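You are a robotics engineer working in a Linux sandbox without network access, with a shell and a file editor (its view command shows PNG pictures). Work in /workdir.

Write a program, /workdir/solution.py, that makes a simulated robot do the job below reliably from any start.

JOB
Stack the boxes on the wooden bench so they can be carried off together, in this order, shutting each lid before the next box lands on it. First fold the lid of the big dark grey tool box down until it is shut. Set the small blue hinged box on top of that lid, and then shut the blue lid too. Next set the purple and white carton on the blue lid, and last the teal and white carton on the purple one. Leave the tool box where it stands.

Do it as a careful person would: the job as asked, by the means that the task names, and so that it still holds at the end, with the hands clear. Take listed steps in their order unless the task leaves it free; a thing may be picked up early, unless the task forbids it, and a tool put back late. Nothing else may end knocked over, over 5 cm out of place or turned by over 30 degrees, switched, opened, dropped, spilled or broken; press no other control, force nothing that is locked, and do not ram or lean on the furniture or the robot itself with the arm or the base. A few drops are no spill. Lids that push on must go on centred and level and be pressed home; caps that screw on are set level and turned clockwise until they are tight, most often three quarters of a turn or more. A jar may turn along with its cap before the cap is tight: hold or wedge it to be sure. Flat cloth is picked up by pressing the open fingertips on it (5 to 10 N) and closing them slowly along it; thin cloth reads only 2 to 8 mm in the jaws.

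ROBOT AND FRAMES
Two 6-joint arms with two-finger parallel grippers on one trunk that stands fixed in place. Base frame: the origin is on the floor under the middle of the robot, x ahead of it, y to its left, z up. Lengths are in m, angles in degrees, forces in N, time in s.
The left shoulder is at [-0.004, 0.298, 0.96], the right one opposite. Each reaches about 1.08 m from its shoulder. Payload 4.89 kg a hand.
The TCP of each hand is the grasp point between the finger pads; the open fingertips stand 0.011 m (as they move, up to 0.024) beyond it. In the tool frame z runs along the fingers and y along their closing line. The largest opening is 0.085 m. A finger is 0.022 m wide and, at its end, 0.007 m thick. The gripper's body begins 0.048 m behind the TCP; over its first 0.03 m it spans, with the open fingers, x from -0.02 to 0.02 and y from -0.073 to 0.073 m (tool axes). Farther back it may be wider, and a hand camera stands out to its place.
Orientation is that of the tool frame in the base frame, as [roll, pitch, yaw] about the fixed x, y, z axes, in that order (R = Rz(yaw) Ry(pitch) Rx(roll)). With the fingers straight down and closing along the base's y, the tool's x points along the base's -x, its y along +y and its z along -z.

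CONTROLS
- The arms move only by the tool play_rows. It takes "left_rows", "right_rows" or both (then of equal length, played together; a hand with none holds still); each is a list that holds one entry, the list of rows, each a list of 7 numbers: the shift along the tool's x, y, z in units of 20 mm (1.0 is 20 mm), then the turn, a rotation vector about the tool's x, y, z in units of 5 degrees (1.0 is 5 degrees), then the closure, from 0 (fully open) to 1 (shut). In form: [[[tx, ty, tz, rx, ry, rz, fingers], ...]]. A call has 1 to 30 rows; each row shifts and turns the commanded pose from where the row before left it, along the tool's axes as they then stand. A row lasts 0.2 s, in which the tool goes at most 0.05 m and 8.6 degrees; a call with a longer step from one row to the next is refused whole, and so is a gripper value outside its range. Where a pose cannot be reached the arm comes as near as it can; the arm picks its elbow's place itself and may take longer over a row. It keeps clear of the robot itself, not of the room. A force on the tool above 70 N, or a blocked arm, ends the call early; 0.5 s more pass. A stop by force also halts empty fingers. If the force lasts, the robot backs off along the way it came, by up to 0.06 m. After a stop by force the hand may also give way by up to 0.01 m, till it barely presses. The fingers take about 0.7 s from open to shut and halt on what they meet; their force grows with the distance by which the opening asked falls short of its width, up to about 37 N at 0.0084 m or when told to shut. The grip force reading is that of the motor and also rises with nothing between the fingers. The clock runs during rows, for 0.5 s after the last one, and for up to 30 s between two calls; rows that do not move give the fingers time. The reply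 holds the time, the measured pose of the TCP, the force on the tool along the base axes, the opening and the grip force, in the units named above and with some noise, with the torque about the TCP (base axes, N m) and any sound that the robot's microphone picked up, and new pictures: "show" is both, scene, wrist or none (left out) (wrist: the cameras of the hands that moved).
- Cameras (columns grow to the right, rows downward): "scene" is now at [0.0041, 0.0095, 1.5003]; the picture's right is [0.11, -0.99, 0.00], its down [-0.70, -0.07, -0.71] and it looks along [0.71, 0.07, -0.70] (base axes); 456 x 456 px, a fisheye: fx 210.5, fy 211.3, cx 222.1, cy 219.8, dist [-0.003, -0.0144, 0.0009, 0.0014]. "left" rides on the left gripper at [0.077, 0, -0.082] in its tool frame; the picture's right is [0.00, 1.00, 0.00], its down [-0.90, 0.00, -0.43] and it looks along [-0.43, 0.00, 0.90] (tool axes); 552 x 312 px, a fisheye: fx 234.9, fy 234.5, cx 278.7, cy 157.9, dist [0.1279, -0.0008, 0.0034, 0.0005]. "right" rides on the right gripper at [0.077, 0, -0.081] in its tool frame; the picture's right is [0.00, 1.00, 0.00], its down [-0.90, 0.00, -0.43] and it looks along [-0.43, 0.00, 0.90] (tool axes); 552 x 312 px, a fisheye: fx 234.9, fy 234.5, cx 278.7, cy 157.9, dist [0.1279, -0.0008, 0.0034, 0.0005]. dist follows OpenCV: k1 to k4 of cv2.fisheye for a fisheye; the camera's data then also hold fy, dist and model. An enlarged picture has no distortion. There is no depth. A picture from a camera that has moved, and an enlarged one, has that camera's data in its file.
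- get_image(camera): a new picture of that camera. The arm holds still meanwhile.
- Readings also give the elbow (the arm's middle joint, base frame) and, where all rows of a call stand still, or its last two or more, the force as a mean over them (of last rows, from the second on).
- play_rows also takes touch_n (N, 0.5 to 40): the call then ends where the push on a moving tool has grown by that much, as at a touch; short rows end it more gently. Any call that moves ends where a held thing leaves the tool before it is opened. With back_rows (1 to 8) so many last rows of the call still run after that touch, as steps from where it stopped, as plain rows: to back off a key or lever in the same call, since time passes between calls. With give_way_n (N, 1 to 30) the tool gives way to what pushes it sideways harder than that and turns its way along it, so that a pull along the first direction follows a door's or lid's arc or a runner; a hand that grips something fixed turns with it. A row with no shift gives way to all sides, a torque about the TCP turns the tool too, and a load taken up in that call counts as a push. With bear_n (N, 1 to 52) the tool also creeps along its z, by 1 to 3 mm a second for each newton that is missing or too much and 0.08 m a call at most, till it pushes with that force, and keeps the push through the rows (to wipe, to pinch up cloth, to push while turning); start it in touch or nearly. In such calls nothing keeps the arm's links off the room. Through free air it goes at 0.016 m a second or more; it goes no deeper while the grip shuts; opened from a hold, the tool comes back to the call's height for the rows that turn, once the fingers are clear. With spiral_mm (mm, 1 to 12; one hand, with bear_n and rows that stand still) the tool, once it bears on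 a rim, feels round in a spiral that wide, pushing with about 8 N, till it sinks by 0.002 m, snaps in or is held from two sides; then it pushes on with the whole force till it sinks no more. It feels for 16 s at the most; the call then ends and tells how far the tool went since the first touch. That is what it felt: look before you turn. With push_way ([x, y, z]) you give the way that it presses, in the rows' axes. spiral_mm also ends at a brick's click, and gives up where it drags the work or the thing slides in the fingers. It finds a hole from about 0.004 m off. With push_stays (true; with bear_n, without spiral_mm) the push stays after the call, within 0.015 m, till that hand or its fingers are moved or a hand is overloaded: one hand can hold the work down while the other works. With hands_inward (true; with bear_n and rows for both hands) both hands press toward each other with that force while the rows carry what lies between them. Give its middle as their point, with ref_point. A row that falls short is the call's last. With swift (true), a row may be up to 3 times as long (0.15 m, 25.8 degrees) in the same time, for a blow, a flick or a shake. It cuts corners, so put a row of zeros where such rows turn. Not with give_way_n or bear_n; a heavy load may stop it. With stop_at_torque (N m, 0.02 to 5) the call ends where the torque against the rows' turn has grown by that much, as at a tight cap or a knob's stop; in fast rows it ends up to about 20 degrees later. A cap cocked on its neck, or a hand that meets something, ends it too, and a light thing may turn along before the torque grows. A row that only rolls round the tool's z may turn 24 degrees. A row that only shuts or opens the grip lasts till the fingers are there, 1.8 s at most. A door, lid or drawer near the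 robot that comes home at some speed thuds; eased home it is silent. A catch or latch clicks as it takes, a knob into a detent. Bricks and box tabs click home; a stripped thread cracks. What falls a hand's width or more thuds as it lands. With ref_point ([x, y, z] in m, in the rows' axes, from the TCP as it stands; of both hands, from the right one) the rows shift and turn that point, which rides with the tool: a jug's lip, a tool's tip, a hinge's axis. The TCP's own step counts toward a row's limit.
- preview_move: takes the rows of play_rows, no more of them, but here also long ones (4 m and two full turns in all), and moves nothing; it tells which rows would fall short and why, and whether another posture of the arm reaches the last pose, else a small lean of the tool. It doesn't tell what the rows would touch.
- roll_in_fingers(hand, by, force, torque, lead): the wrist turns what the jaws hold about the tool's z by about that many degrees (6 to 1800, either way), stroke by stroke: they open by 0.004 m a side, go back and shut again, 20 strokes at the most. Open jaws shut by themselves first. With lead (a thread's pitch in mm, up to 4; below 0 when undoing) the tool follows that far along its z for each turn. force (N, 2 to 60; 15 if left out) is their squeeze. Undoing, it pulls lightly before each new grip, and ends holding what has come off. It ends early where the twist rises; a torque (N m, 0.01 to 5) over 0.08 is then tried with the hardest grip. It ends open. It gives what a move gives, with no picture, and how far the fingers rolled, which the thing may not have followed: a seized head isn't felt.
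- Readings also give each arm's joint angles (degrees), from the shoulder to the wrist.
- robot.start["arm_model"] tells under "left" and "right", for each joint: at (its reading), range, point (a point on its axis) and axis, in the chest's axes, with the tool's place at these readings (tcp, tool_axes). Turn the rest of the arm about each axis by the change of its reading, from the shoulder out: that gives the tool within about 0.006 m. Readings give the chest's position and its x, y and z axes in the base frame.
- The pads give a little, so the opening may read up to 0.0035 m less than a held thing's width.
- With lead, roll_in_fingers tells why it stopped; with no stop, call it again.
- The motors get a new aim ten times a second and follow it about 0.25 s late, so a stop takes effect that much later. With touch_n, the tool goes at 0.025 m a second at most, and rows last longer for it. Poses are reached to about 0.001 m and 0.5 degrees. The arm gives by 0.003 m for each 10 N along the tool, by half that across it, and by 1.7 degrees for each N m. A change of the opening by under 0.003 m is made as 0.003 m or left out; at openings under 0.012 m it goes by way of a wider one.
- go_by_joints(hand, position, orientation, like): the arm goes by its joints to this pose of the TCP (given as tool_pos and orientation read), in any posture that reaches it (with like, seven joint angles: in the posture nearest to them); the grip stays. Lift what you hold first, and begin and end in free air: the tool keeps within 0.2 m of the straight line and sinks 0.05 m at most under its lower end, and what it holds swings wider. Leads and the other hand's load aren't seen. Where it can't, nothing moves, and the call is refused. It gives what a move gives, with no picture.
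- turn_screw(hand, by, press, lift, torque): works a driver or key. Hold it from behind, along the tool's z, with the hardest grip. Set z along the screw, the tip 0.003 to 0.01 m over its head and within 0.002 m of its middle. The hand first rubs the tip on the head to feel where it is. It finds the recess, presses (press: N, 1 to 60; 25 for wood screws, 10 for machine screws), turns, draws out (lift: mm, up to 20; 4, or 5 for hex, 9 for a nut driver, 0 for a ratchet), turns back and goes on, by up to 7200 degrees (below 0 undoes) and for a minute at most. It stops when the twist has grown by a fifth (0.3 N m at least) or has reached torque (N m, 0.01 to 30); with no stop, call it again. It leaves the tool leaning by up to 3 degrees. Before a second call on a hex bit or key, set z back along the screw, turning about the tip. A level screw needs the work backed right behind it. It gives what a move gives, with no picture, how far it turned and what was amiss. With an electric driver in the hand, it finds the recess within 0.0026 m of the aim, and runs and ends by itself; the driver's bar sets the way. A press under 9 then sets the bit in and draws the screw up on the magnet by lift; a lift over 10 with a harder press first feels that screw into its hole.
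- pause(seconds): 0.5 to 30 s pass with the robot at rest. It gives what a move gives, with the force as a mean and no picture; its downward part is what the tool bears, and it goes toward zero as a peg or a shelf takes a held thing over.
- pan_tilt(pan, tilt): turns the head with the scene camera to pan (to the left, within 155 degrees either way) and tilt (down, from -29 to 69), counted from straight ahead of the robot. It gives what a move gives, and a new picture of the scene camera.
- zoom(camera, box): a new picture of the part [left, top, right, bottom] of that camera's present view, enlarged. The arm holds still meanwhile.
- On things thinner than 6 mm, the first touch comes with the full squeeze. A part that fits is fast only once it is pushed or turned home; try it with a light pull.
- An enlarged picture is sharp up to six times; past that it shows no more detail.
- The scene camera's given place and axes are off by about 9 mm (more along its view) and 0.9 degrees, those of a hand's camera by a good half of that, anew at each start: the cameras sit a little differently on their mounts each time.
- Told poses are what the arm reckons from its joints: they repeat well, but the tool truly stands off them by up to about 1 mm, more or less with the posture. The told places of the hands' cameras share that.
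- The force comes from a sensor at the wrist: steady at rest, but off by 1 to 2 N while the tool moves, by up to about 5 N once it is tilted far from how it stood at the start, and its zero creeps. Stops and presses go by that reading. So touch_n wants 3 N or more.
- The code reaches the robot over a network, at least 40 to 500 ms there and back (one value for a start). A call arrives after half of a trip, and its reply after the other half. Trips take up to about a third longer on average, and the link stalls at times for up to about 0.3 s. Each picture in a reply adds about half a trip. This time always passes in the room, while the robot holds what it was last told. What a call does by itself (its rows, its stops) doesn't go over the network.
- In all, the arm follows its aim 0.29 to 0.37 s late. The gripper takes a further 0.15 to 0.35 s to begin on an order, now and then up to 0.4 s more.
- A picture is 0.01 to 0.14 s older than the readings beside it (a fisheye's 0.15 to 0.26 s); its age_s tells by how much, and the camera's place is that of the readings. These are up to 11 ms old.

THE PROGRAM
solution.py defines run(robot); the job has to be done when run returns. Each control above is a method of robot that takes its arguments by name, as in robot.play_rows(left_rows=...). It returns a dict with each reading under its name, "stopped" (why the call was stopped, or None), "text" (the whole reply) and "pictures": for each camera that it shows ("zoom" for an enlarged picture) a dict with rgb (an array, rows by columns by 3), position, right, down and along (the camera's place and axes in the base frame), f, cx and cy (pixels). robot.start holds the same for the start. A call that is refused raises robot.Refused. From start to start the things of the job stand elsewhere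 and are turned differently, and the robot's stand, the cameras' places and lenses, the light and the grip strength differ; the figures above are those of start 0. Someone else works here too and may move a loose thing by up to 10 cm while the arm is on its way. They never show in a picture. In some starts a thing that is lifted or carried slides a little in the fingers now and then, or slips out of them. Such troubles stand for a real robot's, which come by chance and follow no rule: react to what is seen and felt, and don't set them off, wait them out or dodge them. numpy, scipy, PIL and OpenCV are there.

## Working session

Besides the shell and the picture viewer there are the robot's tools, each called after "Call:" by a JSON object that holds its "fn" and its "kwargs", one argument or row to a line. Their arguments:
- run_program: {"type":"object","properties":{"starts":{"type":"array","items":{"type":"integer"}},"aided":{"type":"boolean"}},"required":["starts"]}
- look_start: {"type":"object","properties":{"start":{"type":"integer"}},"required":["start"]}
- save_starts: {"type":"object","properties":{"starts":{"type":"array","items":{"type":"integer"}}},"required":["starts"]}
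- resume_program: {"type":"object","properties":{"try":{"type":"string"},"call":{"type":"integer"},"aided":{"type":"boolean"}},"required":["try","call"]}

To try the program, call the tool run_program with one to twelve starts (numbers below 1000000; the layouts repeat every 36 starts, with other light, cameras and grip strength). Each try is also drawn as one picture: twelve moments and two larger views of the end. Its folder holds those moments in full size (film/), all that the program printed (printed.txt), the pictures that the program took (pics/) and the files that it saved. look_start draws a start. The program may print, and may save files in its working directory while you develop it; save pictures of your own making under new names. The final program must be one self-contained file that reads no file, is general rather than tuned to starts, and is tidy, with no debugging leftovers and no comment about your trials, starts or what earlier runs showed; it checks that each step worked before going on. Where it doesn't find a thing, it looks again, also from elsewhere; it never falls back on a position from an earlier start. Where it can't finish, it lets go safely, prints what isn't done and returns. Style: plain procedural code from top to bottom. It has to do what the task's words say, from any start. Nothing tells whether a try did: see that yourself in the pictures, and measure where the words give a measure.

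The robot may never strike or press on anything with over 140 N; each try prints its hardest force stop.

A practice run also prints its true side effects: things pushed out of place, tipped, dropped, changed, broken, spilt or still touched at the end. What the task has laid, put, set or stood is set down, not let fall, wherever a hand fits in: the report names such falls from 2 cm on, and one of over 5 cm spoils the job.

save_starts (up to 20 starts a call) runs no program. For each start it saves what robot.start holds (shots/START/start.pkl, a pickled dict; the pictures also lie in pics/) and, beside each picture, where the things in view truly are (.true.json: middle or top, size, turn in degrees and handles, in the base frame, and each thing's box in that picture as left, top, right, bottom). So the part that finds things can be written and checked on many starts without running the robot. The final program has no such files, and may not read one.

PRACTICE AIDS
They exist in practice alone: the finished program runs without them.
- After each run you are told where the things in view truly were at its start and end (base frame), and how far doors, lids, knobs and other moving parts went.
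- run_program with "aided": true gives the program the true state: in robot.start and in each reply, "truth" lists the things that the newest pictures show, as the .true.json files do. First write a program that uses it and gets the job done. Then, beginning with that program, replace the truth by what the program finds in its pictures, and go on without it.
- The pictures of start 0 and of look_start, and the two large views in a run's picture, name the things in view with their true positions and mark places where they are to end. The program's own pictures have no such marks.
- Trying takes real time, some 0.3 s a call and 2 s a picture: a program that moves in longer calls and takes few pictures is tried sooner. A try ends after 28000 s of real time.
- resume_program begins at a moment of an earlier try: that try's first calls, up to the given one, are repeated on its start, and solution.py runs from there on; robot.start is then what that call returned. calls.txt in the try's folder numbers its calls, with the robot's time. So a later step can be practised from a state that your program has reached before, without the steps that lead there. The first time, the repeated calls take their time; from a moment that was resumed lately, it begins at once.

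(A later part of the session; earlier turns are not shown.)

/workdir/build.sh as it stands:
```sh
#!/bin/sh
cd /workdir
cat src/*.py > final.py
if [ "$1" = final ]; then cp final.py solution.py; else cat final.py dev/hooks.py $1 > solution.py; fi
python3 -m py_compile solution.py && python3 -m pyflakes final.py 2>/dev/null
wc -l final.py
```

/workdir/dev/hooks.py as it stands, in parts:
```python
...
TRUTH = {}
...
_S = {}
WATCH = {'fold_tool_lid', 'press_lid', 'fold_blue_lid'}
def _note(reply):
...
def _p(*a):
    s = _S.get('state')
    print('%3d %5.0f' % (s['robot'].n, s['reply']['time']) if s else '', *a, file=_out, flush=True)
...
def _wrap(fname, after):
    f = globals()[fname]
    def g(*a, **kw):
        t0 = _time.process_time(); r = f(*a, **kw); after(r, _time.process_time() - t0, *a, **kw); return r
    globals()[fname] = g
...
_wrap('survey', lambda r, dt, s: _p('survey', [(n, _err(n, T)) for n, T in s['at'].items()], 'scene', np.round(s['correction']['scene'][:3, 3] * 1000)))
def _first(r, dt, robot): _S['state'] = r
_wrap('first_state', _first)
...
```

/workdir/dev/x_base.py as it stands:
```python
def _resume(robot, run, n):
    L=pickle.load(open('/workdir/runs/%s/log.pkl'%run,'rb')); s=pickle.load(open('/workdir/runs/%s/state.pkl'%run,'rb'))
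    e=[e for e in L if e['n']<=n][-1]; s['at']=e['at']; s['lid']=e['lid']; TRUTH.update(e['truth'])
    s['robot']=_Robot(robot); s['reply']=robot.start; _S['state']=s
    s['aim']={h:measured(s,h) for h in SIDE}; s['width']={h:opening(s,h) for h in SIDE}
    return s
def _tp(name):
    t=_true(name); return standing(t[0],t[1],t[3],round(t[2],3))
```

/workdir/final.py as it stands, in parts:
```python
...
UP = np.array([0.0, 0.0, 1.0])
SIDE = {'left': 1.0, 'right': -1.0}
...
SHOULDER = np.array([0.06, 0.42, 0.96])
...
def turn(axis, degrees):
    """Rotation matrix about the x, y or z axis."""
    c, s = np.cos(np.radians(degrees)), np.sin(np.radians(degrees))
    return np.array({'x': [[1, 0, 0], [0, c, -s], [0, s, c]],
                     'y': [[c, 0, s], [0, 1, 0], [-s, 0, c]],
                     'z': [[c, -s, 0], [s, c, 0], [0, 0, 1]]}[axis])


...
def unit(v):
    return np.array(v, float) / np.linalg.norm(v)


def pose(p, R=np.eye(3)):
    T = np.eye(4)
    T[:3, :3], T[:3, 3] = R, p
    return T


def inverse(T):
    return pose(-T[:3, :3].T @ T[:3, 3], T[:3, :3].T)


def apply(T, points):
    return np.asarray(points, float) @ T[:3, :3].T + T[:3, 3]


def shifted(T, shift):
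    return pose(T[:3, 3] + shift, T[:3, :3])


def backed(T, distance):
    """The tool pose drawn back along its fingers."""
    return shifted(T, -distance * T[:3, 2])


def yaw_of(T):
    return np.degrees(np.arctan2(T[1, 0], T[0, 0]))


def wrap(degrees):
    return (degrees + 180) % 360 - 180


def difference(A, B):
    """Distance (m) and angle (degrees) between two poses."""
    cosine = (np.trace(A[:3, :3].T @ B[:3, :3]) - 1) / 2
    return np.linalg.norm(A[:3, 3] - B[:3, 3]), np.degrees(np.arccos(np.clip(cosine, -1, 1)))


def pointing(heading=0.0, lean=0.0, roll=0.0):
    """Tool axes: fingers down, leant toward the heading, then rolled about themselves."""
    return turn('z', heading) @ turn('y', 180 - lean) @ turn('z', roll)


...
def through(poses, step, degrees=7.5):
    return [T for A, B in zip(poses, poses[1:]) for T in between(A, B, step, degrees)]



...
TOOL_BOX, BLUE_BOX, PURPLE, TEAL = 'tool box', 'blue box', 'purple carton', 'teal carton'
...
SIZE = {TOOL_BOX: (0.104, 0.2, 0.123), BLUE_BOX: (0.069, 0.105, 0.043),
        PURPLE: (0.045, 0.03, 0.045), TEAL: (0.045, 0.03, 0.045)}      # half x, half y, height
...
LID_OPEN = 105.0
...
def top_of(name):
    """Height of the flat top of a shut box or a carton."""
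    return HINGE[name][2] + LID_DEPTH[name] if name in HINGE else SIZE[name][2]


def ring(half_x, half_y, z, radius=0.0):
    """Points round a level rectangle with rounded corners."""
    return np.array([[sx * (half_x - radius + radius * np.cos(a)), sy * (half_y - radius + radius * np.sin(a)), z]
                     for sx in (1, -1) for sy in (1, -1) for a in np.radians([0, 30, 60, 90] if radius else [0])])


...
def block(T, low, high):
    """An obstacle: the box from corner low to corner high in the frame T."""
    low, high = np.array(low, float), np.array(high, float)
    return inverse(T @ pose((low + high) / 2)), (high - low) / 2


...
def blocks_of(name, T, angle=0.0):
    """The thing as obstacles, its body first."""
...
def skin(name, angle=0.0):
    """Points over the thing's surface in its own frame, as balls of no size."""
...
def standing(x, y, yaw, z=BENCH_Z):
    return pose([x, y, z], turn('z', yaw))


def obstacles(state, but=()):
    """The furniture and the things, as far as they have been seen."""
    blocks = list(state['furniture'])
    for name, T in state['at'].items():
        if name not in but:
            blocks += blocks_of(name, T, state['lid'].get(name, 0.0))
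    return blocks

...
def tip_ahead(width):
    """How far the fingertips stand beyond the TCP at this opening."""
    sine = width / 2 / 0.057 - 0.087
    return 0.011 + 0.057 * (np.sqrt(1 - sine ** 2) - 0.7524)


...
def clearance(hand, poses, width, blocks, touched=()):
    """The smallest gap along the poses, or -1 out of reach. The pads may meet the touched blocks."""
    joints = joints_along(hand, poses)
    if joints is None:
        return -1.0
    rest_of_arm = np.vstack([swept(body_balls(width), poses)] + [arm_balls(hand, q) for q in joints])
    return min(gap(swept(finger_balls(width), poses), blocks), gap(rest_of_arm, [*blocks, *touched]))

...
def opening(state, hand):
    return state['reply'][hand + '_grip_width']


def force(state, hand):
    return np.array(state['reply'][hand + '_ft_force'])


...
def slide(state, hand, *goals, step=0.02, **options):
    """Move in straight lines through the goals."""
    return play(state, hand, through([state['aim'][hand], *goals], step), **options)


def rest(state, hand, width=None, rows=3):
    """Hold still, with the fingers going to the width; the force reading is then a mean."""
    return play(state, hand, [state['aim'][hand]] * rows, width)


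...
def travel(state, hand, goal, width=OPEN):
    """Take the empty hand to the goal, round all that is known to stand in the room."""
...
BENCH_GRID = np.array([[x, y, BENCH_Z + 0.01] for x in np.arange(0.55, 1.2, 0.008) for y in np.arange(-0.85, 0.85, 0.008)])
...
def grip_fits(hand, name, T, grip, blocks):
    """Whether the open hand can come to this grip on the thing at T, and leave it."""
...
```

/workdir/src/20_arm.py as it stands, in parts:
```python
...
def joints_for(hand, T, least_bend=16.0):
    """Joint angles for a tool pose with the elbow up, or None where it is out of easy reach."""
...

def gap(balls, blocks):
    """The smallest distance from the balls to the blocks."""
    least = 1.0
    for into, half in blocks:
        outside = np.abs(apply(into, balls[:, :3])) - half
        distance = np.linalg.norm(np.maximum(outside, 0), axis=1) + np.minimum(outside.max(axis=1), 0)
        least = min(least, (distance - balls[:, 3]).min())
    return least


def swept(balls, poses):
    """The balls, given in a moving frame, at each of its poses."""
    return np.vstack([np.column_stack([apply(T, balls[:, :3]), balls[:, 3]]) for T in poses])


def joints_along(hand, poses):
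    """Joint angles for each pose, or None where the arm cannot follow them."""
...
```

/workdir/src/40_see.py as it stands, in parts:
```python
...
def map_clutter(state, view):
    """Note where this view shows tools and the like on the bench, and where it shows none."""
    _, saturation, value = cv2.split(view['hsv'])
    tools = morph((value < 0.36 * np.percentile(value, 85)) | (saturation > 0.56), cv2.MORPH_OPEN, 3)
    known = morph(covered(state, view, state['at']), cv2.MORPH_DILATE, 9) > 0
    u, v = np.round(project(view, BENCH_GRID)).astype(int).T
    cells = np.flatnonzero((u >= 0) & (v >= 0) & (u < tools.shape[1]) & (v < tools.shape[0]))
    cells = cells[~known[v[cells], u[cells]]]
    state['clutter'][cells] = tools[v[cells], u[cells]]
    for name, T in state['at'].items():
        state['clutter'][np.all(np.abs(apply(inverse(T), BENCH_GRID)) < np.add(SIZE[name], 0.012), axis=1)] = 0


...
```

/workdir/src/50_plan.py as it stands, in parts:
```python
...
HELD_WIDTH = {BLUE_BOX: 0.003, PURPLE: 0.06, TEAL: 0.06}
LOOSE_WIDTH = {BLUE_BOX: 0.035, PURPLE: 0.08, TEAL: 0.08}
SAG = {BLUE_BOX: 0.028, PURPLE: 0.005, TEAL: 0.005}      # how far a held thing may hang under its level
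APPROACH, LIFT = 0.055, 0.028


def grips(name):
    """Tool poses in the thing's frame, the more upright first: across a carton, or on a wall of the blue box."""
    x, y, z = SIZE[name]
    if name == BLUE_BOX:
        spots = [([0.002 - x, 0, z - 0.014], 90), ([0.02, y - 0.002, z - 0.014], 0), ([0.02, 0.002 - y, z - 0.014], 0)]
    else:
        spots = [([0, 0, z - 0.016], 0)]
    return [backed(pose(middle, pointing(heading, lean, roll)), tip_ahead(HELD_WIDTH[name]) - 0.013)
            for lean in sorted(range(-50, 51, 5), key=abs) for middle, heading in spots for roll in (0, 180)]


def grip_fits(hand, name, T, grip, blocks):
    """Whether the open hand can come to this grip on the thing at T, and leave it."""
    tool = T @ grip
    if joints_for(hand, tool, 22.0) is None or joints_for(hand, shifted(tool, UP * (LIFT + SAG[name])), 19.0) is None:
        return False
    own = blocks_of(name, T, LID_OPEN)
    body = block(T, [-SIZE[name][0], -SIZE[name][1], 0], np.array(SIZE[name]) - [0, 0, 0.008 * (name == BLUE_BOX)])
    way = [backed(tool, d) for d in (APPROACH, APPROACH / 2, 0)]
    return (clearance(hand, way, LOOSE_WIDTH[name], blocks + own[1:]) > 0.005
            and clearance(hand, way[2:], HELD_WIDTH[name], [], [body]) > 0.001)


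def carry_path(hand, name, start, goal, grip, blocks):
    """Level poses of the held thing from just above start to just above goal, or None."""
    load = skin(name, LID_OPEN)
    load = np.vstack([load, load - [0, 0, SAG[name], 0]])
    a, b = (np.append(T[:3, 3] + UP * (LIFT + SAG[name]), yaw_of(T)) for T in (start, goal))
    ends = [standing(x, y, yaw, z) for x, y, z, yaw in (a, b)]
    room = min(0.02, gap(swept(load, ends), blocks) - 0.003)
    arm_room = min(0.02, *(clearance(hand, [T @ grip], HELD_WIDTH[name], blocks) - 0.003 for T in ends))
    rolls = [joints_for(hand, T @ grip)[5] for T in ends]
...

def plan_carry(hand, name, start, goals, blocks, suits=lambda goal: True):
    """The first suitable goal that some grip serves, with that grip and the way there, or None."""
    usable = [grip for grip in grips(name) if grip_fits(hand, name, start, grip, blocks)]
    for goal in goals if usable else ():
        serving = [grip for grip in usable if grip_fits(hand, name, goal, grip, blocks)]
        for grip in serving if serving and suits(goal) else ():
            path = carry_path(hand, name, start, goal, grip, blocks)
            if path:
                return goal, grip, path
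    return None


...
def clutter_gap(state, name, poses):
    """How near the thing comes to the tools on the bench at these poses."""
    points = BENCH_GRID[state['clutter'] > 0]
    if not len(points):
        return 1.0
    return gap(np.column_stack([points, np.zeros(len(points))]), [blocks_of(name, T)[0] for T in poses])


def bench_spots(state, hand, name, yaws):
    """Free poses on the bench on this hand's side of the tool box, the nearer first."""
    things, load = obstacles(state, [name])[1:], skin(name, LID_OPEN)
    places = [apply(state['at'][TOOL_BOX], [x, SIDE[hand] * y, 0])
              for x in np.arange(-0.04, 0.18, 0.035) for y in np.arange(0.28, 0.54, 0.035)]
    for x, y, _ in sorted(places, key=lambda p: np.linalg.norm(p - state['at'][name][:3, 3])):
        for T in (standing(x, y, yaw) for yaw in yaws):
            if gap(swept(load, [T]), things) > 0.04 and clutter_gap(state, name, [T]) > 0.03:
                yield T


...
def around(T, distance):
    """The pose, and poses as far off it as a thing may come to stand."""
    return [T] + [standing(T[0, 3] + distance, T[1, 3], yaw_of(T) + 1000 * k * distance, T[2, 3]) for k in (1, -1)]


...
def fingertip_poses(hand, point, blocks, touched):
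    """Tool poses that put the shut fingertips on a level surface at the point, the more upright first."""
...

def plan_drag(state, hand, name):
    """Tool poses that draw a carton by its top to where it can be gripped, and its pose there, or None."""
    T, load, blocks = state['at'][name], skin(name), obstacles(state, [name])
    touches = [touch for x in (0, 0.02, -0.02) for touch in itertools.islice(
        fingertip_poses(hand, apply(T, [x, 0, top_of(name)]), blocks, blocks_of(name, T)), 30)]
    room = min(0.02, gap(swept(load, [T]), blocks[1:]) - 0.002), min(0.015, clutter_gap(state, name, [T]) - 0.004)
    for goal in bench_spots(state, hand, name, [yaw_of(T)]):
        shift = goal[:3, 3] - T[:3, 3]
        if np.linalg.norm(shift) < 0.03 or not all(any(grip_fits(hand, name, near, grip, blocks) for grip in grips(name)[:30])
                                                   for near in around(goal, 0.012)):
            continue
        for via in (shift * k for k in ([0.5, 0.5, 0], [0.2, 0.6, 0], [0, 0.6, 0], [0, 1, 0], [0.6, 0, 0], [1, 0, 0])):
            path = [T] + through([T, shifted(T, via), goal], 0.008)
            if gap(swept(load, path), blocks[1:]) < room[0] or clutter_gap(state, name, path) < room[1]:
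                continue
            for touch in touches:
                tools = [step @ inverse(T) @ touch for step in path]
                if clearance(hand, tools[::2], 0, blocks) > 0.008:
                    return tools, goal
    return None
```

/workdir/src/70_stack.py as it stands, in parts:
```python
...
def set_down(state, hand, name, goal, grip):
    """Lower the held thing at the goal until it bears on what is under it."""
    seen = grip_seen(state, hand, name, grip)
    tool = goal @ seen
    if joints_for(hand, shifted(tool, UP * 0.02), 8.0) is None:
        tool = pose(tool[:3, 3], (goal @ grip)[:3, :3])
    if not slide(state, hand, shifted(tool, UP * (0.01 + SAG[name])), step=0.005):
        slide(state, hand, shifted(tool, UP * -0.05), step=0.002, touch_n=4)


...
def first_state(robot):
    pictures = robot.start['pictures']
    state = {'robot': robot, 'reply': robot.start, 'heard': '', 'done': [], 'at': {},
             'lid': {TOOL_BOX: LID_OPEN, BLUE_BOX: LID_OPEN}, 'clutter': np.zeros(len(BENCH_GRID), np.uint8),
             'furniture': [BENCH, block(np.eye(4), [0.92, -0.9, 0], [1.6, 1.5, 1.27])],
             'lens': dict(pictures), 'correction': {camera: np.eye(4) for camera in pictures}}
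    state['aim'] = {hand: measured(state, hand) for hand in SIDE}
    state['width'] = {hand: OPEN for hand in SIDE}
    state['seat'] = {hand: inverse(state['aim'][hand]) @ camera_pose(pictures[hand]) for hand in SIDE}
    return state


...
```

```bash
cd /workdir && cat > dev/x_16.py <<'E'
def run(robot):
    s=_resume(robot,'019_start16',76); hand='right'
    for spot,heading in [([0.03,-0.103],0)]*10+[([-0.067,0],90)]*6:
            overlap=0.034
            T=s['at'][BLUE_BOX]=_tp(BLUE_BOX)
            if TRUTH['lunch box']['tilt']>3 or TRUTH['lunch box lid']['now']<100: print('end',TRUTH['lunch box'],TRUTH['lunch box lid']['now']); return
            opts=[T@backed(pose([*spot,0.043-overlap],pointing(heading,0,roll)),tip_ahead(0.003)) for roll in (0,180)]
            tool=max(opts,key=lambda t:clearance(hand,[backed(t,0.05),t],0.035,obstacles(s,[BLUE_BOX])+blocks_of(BLUE_BOX,T,105)[1:]))
            if difference(s['aim'][hand],backed(tool,0.055))[0]>0.04: travel(s,hand,backed(tool,0.055),0.035)
            else: slide(s,hand,backed(tool,0.055))
            st=slide(s,hand,tool,step=0.005,touch_n=5)
            rest(s,hand,0,5); f=force(s,hand); w=opening(s,hand)
            home=standing(0.83,-0.30,0)@inverse(T)@tool
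            st=slide(s,hand,shifted(tool,UP*0.05),shifted(home,UP*0.22),step=0.025,show='wrist')
            b=TRUTH['lunch box']; t=np.radians(b['tilt']); tcp=s['reply']['right_tool_pos']
            rim=b['centre'][2]+abs(max(spot,key=abs))*np.sin(t)+0.0215*np.cos(t)
            print(spot,st and st[:20],'z %.3f'%tcp[2],force(s,hand),s['reply']['right_ft_torque'],opening(s,hand),'tilt',b['tilt'],'overlap %.1f'%(1000*(rim-tcp[2]+0.024)),'lid',TRUTH['lunch box lid']['now'])
            if opening(s,hand)>0.001:
                slide(s,hand,shifted(home,UP*0.05),step=0.025)
                slide(s,hand,shifted(home,UP*0.001),step=0.004,touch_n=6)
            rest(s,hand,0.035,4); slide(s,hand,backed(s['aim'][hand],0.055 if not st else 0.01),step=0.01,show='wrist')
E
./build.sh "dev/x_base.py dev/x_16.py"
```

```text
1239 final.py
```

Call:
{"fn": "resume_program", "kwargs": {
  "try": "019_start16",
  "call": 76,
  "aided": true
}}

```text
start 16: the program crashed; ended at 256 s after 38 calls; force stops 0; side effects: none; picture: runs/024_start16/film.png
truly, at the start (base frame, m): second tool box lid middle [0.995, 0.106, 1.117], turned to 105.0 degrees (shut 0.0, open 105.0); lunch box middle [0.846, -0.215, 0.921], turned -162.0 degrees; lunch box lid middle [0.88, -0.321, 1.01], turned to 105.0 degrees (shut 0.0, open 105.0); staple carton middle [0.698, 0.42, 0.922], turned 166.0 degrees; anchor carton middle [0.784, 0.555, 0.922], turned -83.0 degrees
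truly, at the end (base frame, m): second tool box lid middle [0.818, 0.106, 1.067], turned to -0.0 degrees (shut 0.0, open 105.0); lunch box middle [0.857, -0.346, 0.922], turned -89.0 degrees; lunch box lid middle [0.969, -0.344, 1.01], turned to 105.0 degrees (shut 0.0, open 105.0); staple carton middle [0.698, 0.42, 0.922], turned 166.0 degrees; anchor carton middle [0.784, 0.555, 0.922], turned -83.0 degrees; top fitting chest drawer middle [1.116, -0.45, 1.18], slid to 0.0 (shut 0.0, open 0.215); second fitting chest drawer middle [1.116, -0.45, 1.111], slid to 0.0 (shut 0.0, open 0.215); third fitting chest drawer middle [1.116, -0.45, 1.041], slid to -0.0 (shut 0.0, open 0.215); bottom fitting chest drawer middle [1.112, -0.45, 0.959], slid to 0.0 (shut 0.0, open 0.215)
truly, parts that move: second tool box lid turns from 0 (shut) to 105 (open) degrees: 105 at the start, -0 to 105 on the way, -0 at the end; lunch box lid turns from 0 (shut) to 105 (open) degrees: 105 at the start, 103 to 105 on the way, 105 at the end; top fitting chest drawer slides from 0 (shut) to 215 (open) mm: 0 at the start, 0 to 0 on the way, 0 at the end; second fitting chest drawer slides from 0 (shut) to 215 (open) mm: 0 at the start, 0 to 0 on the way, 0 at the end; third fitting chest drawer slides from 0 (shut) to 215 (open) mm: 0 at the start, 0 to 0 on the way, -0 at the end; bottom fitting chest drawer slides from 0 (shut) to 215 (open) mm: 0 at the start, 0 to 0 on the way, 0 at the end
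[0.03, -0.103] None z 1.153 [ 0.3 -0.3 -2.8] [-0.21, 0.06, -0.01] 0.0027 tilt 9 overlap 34.2 lid 105.0
[0.03, -0.103] None z 1.153 [-0.1  1.  -3.2] [-0.4, 0.02, -0.01] 0.0027 tilt 10 overlap 34.1 lid 105.0
[0.03, -0.103] None z 1.153 [ 0.9 -0.7 -2.7] [-0.16, 0.16, 0.01] 0.0027 tilt 11 overlap 35.4 lid 105.0
[0.03, -0.103] None z 1.154 [ 0.4  0.  -2.5] [-0.24, 0.08, 0.0] 0.0027 tilt 11 overlap 34.0 lid 105.0
[0.03, -0.103] stopped in row 10 (r z 1.154 [1.3 0.4 0.1] [-0.07, 0.19, 0.0] 0.0 tilt 0 overlap -187.2 lid 103.0
Traceback (most recent call last):
  File "solution.py", line 1336, in run
    if difference(s['aim'][hand],backed(tool,0.055))[0]>0.04: travel(s,hand,backed(tool,0.055),0.035)
                                                              ~~~~~~^^^^^^^^^^^^^^^^^^^^^^^^^^^^^^^^^
  File "solution.py", line 390, in travel
    raise Unfinished('the %s hand finds no clear way' % hand)
<run_path>.Unfinished: the right hand finds no clear way
```

```bash
cd /workdir && python3 - <<'E'
import re
p='src/50_plan.py'; s=open(p).read()
old=s[s.index("def grips(name):"):s.index("def grip_fits")]
new='''def grips(name):
    """Tool poses in the thing's frame, the more upright first: across a carton, or on a side wall of the blue box."""
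    _, y, z = SIZE[name]
    middles = [[0.028, y - 0.002, z - 0.021], [0.028, 0.002 - y, z - 0.021]] if name == BLUE_BOX else [[0, 0, z - 0.016]]
    return [backed(pose(middle, pointing(0, lean, roll)), tip_ahead(HELD_WIDTH[name]) - 0.013)
            for lean in sorted(range(-50, 51, 5), key=abs) for middle in middles for roll in (0, 180)]


'''
s=s.replace(old,new); open(p,'w').write(s)
E
./build.sh; python3 dev/p2.py
```

```text
1236 final.py
 0 | R0             | L15b L30       | L35            0s
 1 | R0             | L35            | d108 L20L R35  1s
 2 | R0             | L25            | L30            0s
 3 | R0             | L35            | d35 L0L R15    1s
 4 | R0             | L20            | d47 L25        0s
 5 | R0             | L20            | L25            0s
 6 | R0             | L5L R15        | d97 L15L R20   2s
 7 | R0             | L20            | L25            0s
 8 | R0             | L30            | L35            0s
 9 | R0             | L30            | L15b L35       1s
10 | R25            | L30            | d42 L35        0s
11 | R0             | L35            | L0L R25        1s
12 | R0             | L35            | L0L R15        1s
13 | R0             | L35            | d54 L5L R30    1s
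14 | R0             | L25            | L30            0s
15 | R0             | d147 L25       | L30            0s
16 | R0b R0         | L30            | L35            1s
17 | R0             | L15            | L20            0s
18 | R0             | L20            | L25            0s
19 | R0             | L15            | L20            0s
20 | R0             | d54 L0b L35    | d134 L20L R25  2s
21 | R0             | L30            | d61 L35        0s
22 | R0b R0         | L20            | L25            1s
23 | R0             | L30            | L35            0s
24 | R0             | L25            | L30            0s
25 | R0             | L20            | L25            0s
26 | R0             | L25            | L30            0s
27 | R0             | L30            | d175 L35       1s
28 | R0             | L0b L25        | d141 L30       1s
29 | R0             | L30            | d147 L35       1s
30 | R5             | L20            | L30            0s
31 | R0             | L10            | L15            0s
32 | R0             | L25            | L35            0s
33 | R0             | L30            | L35            0s
34 | R0b R0         | L15            | d43 L20        1s
35 | R0             | L30            | L35            0s
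```

```bash
cd /workdir && cat > dev/x_16.py <<'E'
def run(robot):
    s=_resume(robot,'019_start16',76); hand='right'
    goal=standing(0.80,-0.34,45)
    for k in range(24):
            T=s['at'][BLUE_BOX]=_tp(BLUE_BOX)
            if TRUTH['lunch box']['tilt']>3 or TRUTH['lunch box lid']['now']<100: print('end',TRUTH['lunch box'],TRUTH['lunch box lid']['now']); return
            blocks=obstacles(s,[BLUE_BOX])
            grip=[g for g in grips(BLUE_BOX) if grip_fits(hand,BLUE_BOX,T,g,blocks) and grip_fits(hand,BLUE_BOX,goal,g,blocks)][0]
            tool=T@grip
            if difference(s['aim'][hand],backed(tool,0.055))[0]>0.04: travel(s,hand,backed(tool,0.055),0.035)
            else: slide(s,hand,backed(tool,0.055))
            st=slide(s,hand,tool,step=0.005,touch_n=5)
            rest(s,hand,0,5)
            home=goal@grip
            st=slide(s,hand,shifted(tool,UP*0.05),shifted(home,UP*0.24),shifted(home,[0,0.06,0.24]),step=0.025,show='wrist')
            b=TRUTH['lunch box']; t=np.radians(b['tilt']); tcp=s['reply']['right_tool_pos']
            rim=b['centre'][2]+0.103*np.sin(t)+0.0215*np.cos(t)
            print(st and st[:20],'z %.3f'%tcp[2],force(s,hand),s['reply']['right_ft_torque'],opening(s,hand),'tilt',b['tilt'],'overlap %.1f'%(1000*(rim-tcp[2]+0.024)),'lid',TRUTH['lunch box lid']['now'])
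            if opening(s,hand)>0.001:
                slide(s,hand,shifted(home,UP*0.05),step=0.025)
                slide(s,hand,shifted(home,UP*-0.01),step=0.004,touch_n=6)
            rest(s,hand,0.035,4); slide(s,hand,backed(s['aim'][hand],0.055 if not st else 0.01),step=0.01,show='wrist')
E
./build.sh "dev/x_base.py dev/x_16.py"
```

```text
1236 final.py
```

Call:
{"fn": "resume_program", "kwargs": {
  "try": "019_start16",
  "call": 76,
  "aided": true
}}

```text
start 16: the program ran to its end; ended at 658 s after 191 calls; force stops 0; side effects: none; picture: runs/025_start16/film.png
truly, at the start (base frame, m): second tool box lid middle [0.995, 0.106, 1.117], turned to 105.0 degrees (shut 0.0, open 105.0); lunch box middle [0.846, -0.215, 0.921], turned -162.0 degrees; lunch box lid middle [0.88, -0.321, 1.01], turned to 105.0 degrees (shut 0.0, open 105.0); staple carton middle [0.698, 0.42, 0.922], turned 166.0 degrees; anchor carton middle [0.784, 0.555, 0.922], turned -83.0 degrees
truly, at the end (base frame, m): second tool box lid middle [0.818, 0.106, 1.067], turned to -0.0 degrees (shut 0.0, open 105.0); lunch box middle [0.798, -0.335, 0.921], turned -46.0 degrees; lunch box lid middle [0.879, -0.257, 1.01], turned to 105.0 degrees (shut 0.0, open 105.0); staple carton middle [0.698, 0.42, 0.922], turned 166.0 degrees; anchor carton middle [0.784, 0.555, 0.922], turned -83.0 degrees; tool box middle [0.819, 0.106, 0.962], turned -90.0 degrees; third fitting chest drawer middle [1.116, -0.45, 1.041], slid to 0.0 (shut 0.0, open 0.215); bottom fitting chest drawer middle [1.112, -0.45, 0.959], slid to 0.0 (shut 0.0, open 0.215); second fitting chest drawer middle [1.116, -0.45, 1.111], slid to 0.0 (shut 0.0, open 0.215); top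 fitting chest drawer middle [1.116, -0.45, 1.18], slid to 0.0 (shut 0.0, open 0.215)
truly, parts that move: second tool box lid turns from 0 (shut) to 105 (open) degrees: 105 at the start, -0 to 105 on the way, -0 at the end; lunch box lid turns from 0 (shut) to 105 (open) degrees: 105 at the start, 105 to 105 on the way, 105 at the end; top fitting chest drawer slides from 0 (shut) to 215 (open) mm: 0 at the start, 0 to 0 on the way, 0 at the end; second fitting chest drawer slides from 0 (shut) to 215 (open) mm: 0 at the start, 0 to 0 on the way, 0 at the end; third fitting chest drawer slides from 0 (shut) to 215 (open) mm: 0 at the start, 0 to 0 on the way, 0 at the end; bottom fitting chest drawer slides from 0 (shut) to 215 (open) mm: 0 at the start, 0 to 0 on the way, 0 at the end
None z 1.109 [ 0.  -0.5 -2. ] [-0.16, -0.1, -0.01] 0.0027 tilt 9 overlap 33.9 lid 105.0
None z 1.173 [ 1.1 -0.5 -2.5] [0.22, 0.32, -0.01] 0.0027 tilt 9 overlap 27.1 lid 105.0
None z 1.173 [-0.4 -0.4 -2.8] [0.21, 0.11, 0.0] 0.0027 tilt 11 overlap 34.7 lid 105.0
None z 1.174 [ 0.6 -0.8 -2.5] [0.24, 0.25, -0.02] 0.0027 tilt 11 overlap 35.1 lid 105.0
None z 1.174 [ 0.7 -0.5 -2.3] [0.21, 0.26, -0.01] 0.0027 tilt 10 overlap 34.3 lid 105.0
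None z 1.174 [ 0.3 -0.2 -2.5] [0.19, 0.22, -0.01] 0.0027 tilt 11 overlap 35.7 lid 105.0
None z 1.175 [ 0.6 -1.2 -2.6] [0.32, 0.26, 0.01] 0.0027 tilt 10 overlap 33.5 lid 105.0
None z 1.174 [ 0.6 -1.5 -2.2] [0.34, 0.25, -0.01] 0.0027 tilt 9 overlap 33.4 lid 105.0
None z 1.173 [ 0.7  0.  -2.4] [0.16, 0.29, 0.0] 0.0027 tilt 9 overlap 34.1 lid 105.0
None z 1.174 [ 0.8 -0.3 -2.3] [0.18, 0.28, 0.01] 0.0027 tilt 11 overlap 34.9 lid 105.0
None z 1.175 [ 0.3  0.1 -2.3] [0.14, 0.22, 0.0] 0.0027 tilt 11 overlap 33.6 lid 105.0
None z 1.174 [ 0.6 -0.1 -1.7] [0.14, 0.24, -0.01] 0.0027 tilt 10 overlap 34.0 lid 105.0
None z 1.174 [ 0.8 -0.7 -2.1] [0.24, 0.29, 0.0] 0.0027 tilt 11 overlap 35.1 lid 105.0
None z 1.174 [ 0.5 -0.1 -2. ] [0.13, 0.25, 0.0] 0.0027 tilt 9 overlap 32.4 lid 105.0
None z 1.174 [ 1.2 -0.3 -2.2] [0.2, 0.33, 0.02] 0.0027 tilt 11 overlap 34.9 lid 105.0
None z 1.173 [ 0.9 -0.1 -2. ] [0.16, 0.32, 0.01] 0.0027 tilt 9 overlap 29.4 lid 105.0
None z 1.173 [ 0.2  0.  -2.2] [0.12, 0.19, -0.01] 0.0027 tilt 10 overlap 35.0 lid 105.0
None z 1.173 [ 0.  -0.2 -2. ] [0.18, 0.18, 0.0] 0.0027 tilt 9 overlap 33.2 lid 105.0
None z 1.174 [ 0.1  0.  -2.5] [0.13, 0.18, 0.02] 0.0027 tilt 11 overlap 31.6 lid 105.0
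None z 1.174 [-0.6  0.6 -2.4] [0.06, 0.08, 0.01] 0.0027 tilt 11 overlap 34.0 lid 105.0
None z 1.173 [-0.3 -0.6 -2.6] [0.21, 0.12, 0.0] 0.0027 tilt 11 overlap 35.3 lid 105.0
None z 1.173 [ 1.2 -0.4 -1.8] [0.19, 0.33, -0.01] 0.0027 tilt 11 overlap 35.5 lid 105.0
None z 1.174 [ 0.2 -0.5 -2.3] [0.23, 0.19, 0.01] 0.0027 tilt 11 overlap 25.8 lid 105.0
stopped in row 5 (ri z 1.028 [ 0.8  0.6 -0.6] [-0.09, 0.12, -0.02] 0.0 tilt 0 overlap -61.3 lid 105.0
```

```bash
cd /workdir && python3 - <<'E'
p='src/20_arm.py'; s=open(p).read()
old=s[s.index("def gap(balls, blocks):"):s.index("def swept")]
new='''def gaps(balls, obstacle):
    """The distance from each ball to a block."""
    into, half = obstacle
    outside = np.abs(apply(into, balls[:, :3])) - half
    return np.linalg.norm(np.maximum(outside, 0), axis=1) + np.minimum(outside.max(axis=1), 0) - balls[:, 3]


def gap(balls, blocks):
    """The smallest distance from the balls to the blocks."""
    return min((gaps(balls, obstacle).min(initial=1.0) for obstacle in blocks), default=1.0)


'''
s=s.replace(old,new); open(p,'w').write(s)

p='src/50_plan.py'; s=open(p).read()
s=s.replace('''SAG = {BLUE_BOX: 0.028, PURPLE: 0.005, TEAL: 0.005}      # how far a held thing may hang under its level
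APPROACH, LIFT = 0.055, 0.028
''','''LIFT = {BLUE_BOX: 0.068, PURPLE: 0.033, TEAL: 0.033}
APPROACH = 0.055
''')
s=s.replace("shifted(tool, UP * (LIFT + SAG[name])), 19.0)","shifted(tool, UP * LIFT[name]), 19.0)")
old=s[s.index("def carry_path"):s.index("def plan_carry")]
new='''def load_gaps(name, grip, poses, blocks):
    """For each pose and block, the gap to the held thing, which may droop and slide in the fingers."""
    load, middle = skin(name, LID_OPEN), pose(grip[:3, 3])
    droop = 12 * np.sign(grip[1, 3]) if name == BLUE_BOX else 0
    load = swept(load, [np.eye(4), middle @ pose(UP * -0.013, turn('x', droop)) @ inverse(middle)])
    balls = swept(load, poses)
    return np.column_stack([gaps(balls, obstacle).reshape(len(poses), -1).min(axis=1) for obstacle in blocks])


def carry_path(hand, name, start, goal, grip, blocks):
    """Level poses of the held thing from just above start to just above goal, or None."""
    a, b = (np.append(T[:3, 3] + UP * LIFT[name], yaw_of(T)) for T in (start, goal))
    ends = [standing(x, y, yaw, z) for x, y, z, yaw in (a, b)]
    at_start, at_goal = load_gaps(name, grip, ends, blocks) - 0.003
    arm_room = min(0.02, *(clearance(hand, [T @ grip], HELD_WIDTH[name], blocks) - 0.003 for T in ends))
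    rolls = [joints_for(hand, T @ grip)[5] for T in ends]
    b[3] = a[3] + min((wrap(b[3] - a[3]) + k for k in (0, 360, -360)),
                      key=lambda turned: abs(rolls[1] - rolls[0] - SIDE[hand] * turned))
    shoulder = SHOULDER[:2] * [1, SIDE[hand]]
    chance = np.random.default_rng(0)
    for attempt in range(80):
        draw, corners = min(1.0, attempt / 40), [a]
        for share in (0.15, 0.85):
            via = a + (b - a) * np.clip(share + draw * chance.normal(0, 0.3, 4), 0, 1)
            via[:2] += unit(shoulder - via[:2]) * draw * chance.uniform(0, 0.12) + draw * chance.normal(0, 0.03, 2)
            via[2] = max(a[2], b[2]) + 0.015 - draw * chance.uniform(0, 0.15) * (share < 0.5) * (b[2] > a[2] + 0.05)
            corners.append(via)
        values = [a]
        for p, q in zip(corners, corners[1:] + [b]):
            n = int(max(np.linalg.norm(q[:3] - p[:3]) / 0.025, abs(q[3] - p[3]) / 6)) + 1
            values += [p + (q - p) * k / n for k in range(1, n + 1)]
        path = [standing(x, y, yaw, z) for x, y, z, yaw in values]
        tools = [T @ grip for T in path]

        # Only near its ends may the way run as close to an obstacle as those do.
        growth = 0.002 * (1 - draw) * np.arange(len(path))[:, None]
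        room = np.minimum(0.025, np.minimum(at_start + growth, at_goal + growth[::-1]))
        if (joints_along(hand, tools) and np.all(load_gaps(name, grip, path, blocks) >= room)
                and clearance(hand, tools, HELD_WIDTH[name], blocks) >= arm_room):
            return path
    return None


'''
s=s.replace(old,new)
old=s[s.index("    points = BENCH_GRID[state['clutter'] > 0]"):s.index("def bench_spots")]
new='''    points = BENCH_GRID[state['clutter'] > 0]
    return gap(np.column_stack([points, np.zeros(len(points))]), [blocks_of(name, T)[0] for T in poses])


'''
s=s.replace(old,new)
open(p,'w').write(s)
p='src/70_stack.py'; s=open(p).read()
s=s.replace("shifted(tool, UP * (0.01 + SAG[name]))","shifted(tool, UP * (LIFT[name] - 0.02))")
open(p,'w').write(s)
E
./build.sh; python3 dev/p2.py | paste - - | cut -c1-140
cat > dev/d1.py <<'E'
import pickle,sys
sys.path.insert(0,'/workdir'); from final import *
tiles=[]
for r in sys.argv[1:]:
    s=pickle.load(open('runs/%s/state.pkl'%r,'rb'))
    im=np.full((420,520,3),230,np.uint8)
    px=lambda p:(int((0.8-p[1])*600),int((1.25-p[0])*600))
    for p in BENCH_GRID[s['clutter']>0]: cv2.circle(im,px(p),2,(0,0,255),-1)
    for n,T in s['at'].items():
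        cv2.polylines(im,[cv2.convexHull(np.array([px(p) for p in apply(T,ring(*SIZE[n][:2],0))]))],True,(0,0,0) if n!=TEAL else (160,160,0),2)
    i,h=s['furniture'][1]; x=inverse(i)[0,3]-h[0]; cv2.line(im,px((x,0.8)),px((x,-0.2)),(0,160,0))
    cv2.putText(im,r,(5,410),0,0.6,(0,0,0)); tiles.append(im)
    n=TEAL if PURPLE in s['done'] else PURPLE
    print(r,n,np.round(s['at'][n][:3,3],3),round(yaw_of(s['at'][n])),'box',np.round(s['at'][TOOL_BOX][:2,3],3),'front %.3f'%x,'clutter gap %.3f'%clutter_gap(s,n,[s['at'][n]]),'drag',plan_drag(s,'left',n) is not None,end=' ')
    s['clutter'][:]=0; print('without clutter',plan_drag(s,'left',n) is not None)
while len(tiles)%2: tiles.append(tiles[0]*0)
cv2.imwrite('dev/out.png',np.vstack([np.hstack(tiles[k:k+2]) for k in range(0,len(tiles),2)]))
E
python3 dev/d1.py 019_start1 019_start6 019_start20 019_start27
```

```text
1247 final.py
 0 | R0             | L15b L30       | L35            0s	 1 | R0             | L35            | d108 L20L R35  1s
 2 | R0             | L25            | L30            0s	 3 | R0             | L35            | d35 L0L R15    1s
 4 | R0             | L20            | d47 L25        0s	 5 | R0             | L20            | L25            0s
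 6 | R0             | L5L R15        | d97 L15L R20   3s	 7 | R0             | L20            | L25            0s
 8 | R0             | L30            | L35            0s	 9 | R0             | L30            | L15b L35       1s
10 | R25            | L30            | d42 L35        0s	11 | R0             | L35            | L0L R25        1s
12 | R0             | L35            | L0L R15        2s	13 | R0             | L35            | d54 L5L R30    2s
14 | R0             | L25            | L30            0s	15 | R0             | d147 L25       | L30            1s
16 | R0b R0         | L30            | L35            2s	17 | R0             | L15            | L20            0s
18 | R0             | L20            | L25            0s	19 | R0             | L15            | L20            0s
20 | R0             | d54 L0b L35    | d134 L20L R25  3s	21 | R0             | L30            | d61 L35        1s
22 | R0b R0         | L20            | L25            1s	23 | R0             | L30            | L35            0s
24 | R0             | L25            | L30            0s	25 | R0             | L20            | L25            0s
26 | R0             | L25            | L30            0s	27 | R5             | L30            | d175 L35       1s
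28 | R0             | L0b L25        | d141 L30       1s	29 | R0             | L30            | d147 L35       2s
30 | R5             | L20            | L30            0s	31 | R0             | L10            | L15            0s
32 | R0             | L25            | L35            0s	33 | R0             | L30            | L35            0s
34 | R0b R0         | L15            | d43 L20        1s	35 | R0             | L30            | L35            0s
019_start1 teal carton [1.011 0.222 0.9  ] 0 box [0.835 0.049] front 0.972 clutter gap 0.018 drag False without clutter True
019_start6 teal carton [0.991 0.183 0.9  ] -26 box [ 0.816 -0.001] front 0.964 clutter gap 0.018 drag False without clutter True
019_start20 teal carton [0.99  0.195 0.9  ] -52 box [0.815 0.048] front 0.989 clutter gap 0.012 drag False without clutter True
019_start27 teal carton [1.019 0.244 0.9  ] 123 box [0.83  0.097] front 0.972 clutter gap 0.012 drag False without clutter True
```

View /workdir/dev/out.png

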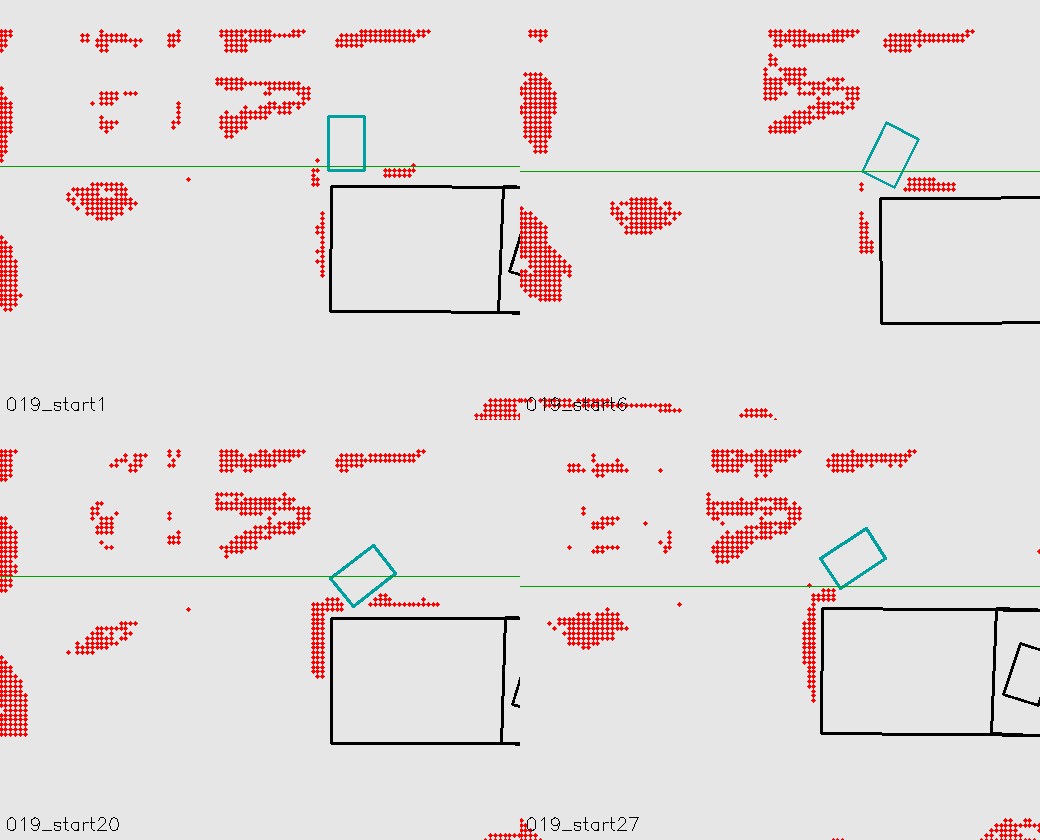

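```bash
cd /workdir && python3 - <<'E'
p='src/40_see.py'; s=open(p).read()
s=s.replace('''        state['clutter'][np.all(np.abs(apply(inverse(T), BENCH_GRID)) < np.add(SIZE[name], 0.012), axis=1)] = 0
''','''        shade = 0.008 + 0.3 * SIZE[name][2]
        state['clutter'][np.all(np.abs(apply(inverse(T), BENCH_GRID)) < np.add(SIZE[name], shade), axis=1)] = 0
''')
open(p,'w').write(s)
E
./build.sh; python3 - <<'E'
import pickle,sys,json,glob
sys.path.insert(0,'/workdir'); from final import *
lay=json.load(open('dev/layouts.json'))
for d in sorted(glob.glob('runs/01[5-9]*')):
    try: s=pickle.load(open(d+'/state.pkl','rb'))
    except Exception: continue
    k=int(d.split('start')[1])%36; i,h=s['furniture'][1]
    out=''
    if d[5:8]=='019' and k in (1,6,20,27):
        for name, T in s['at'].items():
            s['clutter'][np.all(np.abs(apply(inverse(T), BENCH_GRID)) < np.add(SIZE[name], 0.008 + 0.3 * SIZE[name][2]), axis=1)] = 0
        out=plan_drag(s,'left',TEAL) is not None
    print(d,'front %.3f true %.3f'%(inverse(i)[0,3]-h[0]+0.025,lay[str(k)]['chest']),np.round(s['correction']['scene'][:3,3]*1000),out)
E
```

```text
1248 final.py
runs/015_start0 front 1.012 true 0.985 [ 14. -19. -14.] 
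runs/015_start1 front 0.992 true 0.993 [4. 4. 6.] 
runs/015_start3 front 0.998 true 0.975 [ -7. -29.  -5.] 
runs/015_start4 front 1.004 true 0.980 [ 2. 18. -9.] 
runs/015_start5 front 0.997 true 0.980 [ 18.   5. -23.] 
runs/015_start6 front 0.983 true 0.993 [-9. 13. -0.] 
runs/015_start7 front 1.003 true 0.980 [ -4. -12. -20.] 
runs/015_start8 front 1.058 true 0.980 [ 1. -9. -0.] 
runs/016_start0 front 1.012 true 0.985 [ 15. -19. -13.] 
runs/017_start0 front 1.011 true 0.985 [ 14. -19. -14.] 
runs/017_start3 front 0.998 true 0.975 [ -6. -29.  -5.] 
runs/017_start36 front 0.999 true 0.985 [14. 31. 24.] 
runs/017_start39 front 1.000 true 0.975 [-18.  -4. -18.] 
runs/017_start72 front 0.991 true 0.985 [  9.  -4. -18.] 
runs/018_start0 front 1.012 true 0.985 [ 14. -19. -15.] 
runs/018_start36 front 1.001 true 0.985 [14. 30. 23.] 
runs/018_start39 front 1.000 true 0.975 [-17.  -4. -18.] 
runs/018_start72 front 0.991 true 0.985 [  9.  -4. -18.] 
runs/019_start1 front 0.997 true 0.993 [3. 4. 6.] False
runs/019_start13 front 1.012 true 1.005 [ 7.  5. 20.] 
runs/019_start16 front 1.065 true 1.045 [ -8. -12. -13.] 
runs/019_start20 front 1.014 true 1.010 [-7. 13. 15.] True
runs/019_start27 front 0.997 true 0.980 [ -4.  -5. -25.] True
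runs/019_start3 front 0.998 true 0.975 [ -7. -28.  -5.] 
runs/019_start6 front 0.989 true 0.993 [-9. 13. -2.] True
```

```bash
cd /workdir && python3 - <<'E'
p='src/50_plan.py'; s=open(p).read()
old=s[s.index("def plan_drag"):]
new='''def drag_ways(state, hand, name):
    """Ways over the bench to where the carton can be gripped, the shorter and roomier first."""
    T, load, blocks = state['at'][name], skin(name), obstacles(state, [name])
    goals = (goal for goal in bench_spots(state, hand, name, [yaw_of(T)]) if difference(T, goal)[0] > 0.03 and all(
        any(grip_fits(hand, name, near, grip, blocks) for grip in grips(name)[:30]) for near in around(goal, 0.012)))
    ways = []
    for goal in itertools.islice(goals, 12):
        for share in ([0.5, 0.5, 0], [0.2, 0.6, 0], [0.1, 0.4, 0], [0, 0.6, 0], [0, 1, 0], [0.6, 0, 0], [1, 0, 0]):
            way = [T] + through([T, shifted(T, (goal - T)[:3, 3] * share), goal], 0.008)
            room = np.array([[gap(swept(load, [step]), blocks[1:]), clutter_gap(state, name, [step])] for step in way])
            if room[:, 0].min() > min(0.007, room[0, 0] - 0.002):
                ways.append((len(way) + 400 * np.maximum(0.02 - room, 0).sum(), way))
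    return [way for _, way in sorted(ways, key=lambda scored: scored[0])]


def plan_drag(state, hand, name):
    """Tool poses that draw a carton by its top to where it can be gripped, and its pose there, or None."""
    T, blocks = state['at'][name], obstacles(state, [name])
    touches = [touch for x in (0, 0.02, -0.02) for touch in itertools.islice(
        fingertip_poses(hand, apply(T, [x, 0, top_of(name)]), blocks, blocks_of(name, T)), 30)]
    for way, touch in itertools.product(drag_ways(state, hand, name), touches):
        tools = [step @ inverse(T) @ touch for step in way]
        if clearance(hand, tools[::2], 0, blocks) > 0.008:
            return tools, way[-1]
    return None
'''
s=s.replace(old,new); open(p,'w').write(s)
p='dev/hooks.py'; s=open(p).read()
s=s.replace("WATCH = {'fold_tool_lid', 'press_lid', 'fold_blue_lid'}","WATCH = set()")
s=s.replace("def _first(r","_wrap('plan_drag', lambda r, dt, s, h, n: r and _p('dragplan', np.round(s['at'][n][:2, 3], 3), '->', np.round(r[1][:2, 3], 3), 'lean %.0f' % np.degrees(np.arccos(-r[0][0][2, 2])), '%.1fs' % dt))\ndef _first(r")
open(p,'w').write(s)
E
./build.sh; python3 dev/p2.py 1 3 4 6 10 13 15 20 21 27 28 29 34
```

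```text
1253 final.py
 1 | R0             | L35            | d108 L20L R35  2s
 3 | R0             | L35            | d35 L0L R15    1s
 4 | R0             | L20            | d47 L25        1s
 6 | R0             | L5L R15        | d97 L15L R20   3s
10 | R25            | L30            | d42 L35        1s
13 | R0             | L35            | d54 L5L R30    2s
15 | R0             | d147 L25       | L30            1s
20 | R0             | d54 L0b L35    | d134 L20L R25  4s
21 | R0             | L30            | d61 L35        1s
27 | R5             | L30            | d175 L35       2s
28 | R0             | L0b L25        | d141 L30       2s
29 | R0             | L30            | d147 L35       2s
34 | R0b R0         | L15            | d43 L20        2s
```

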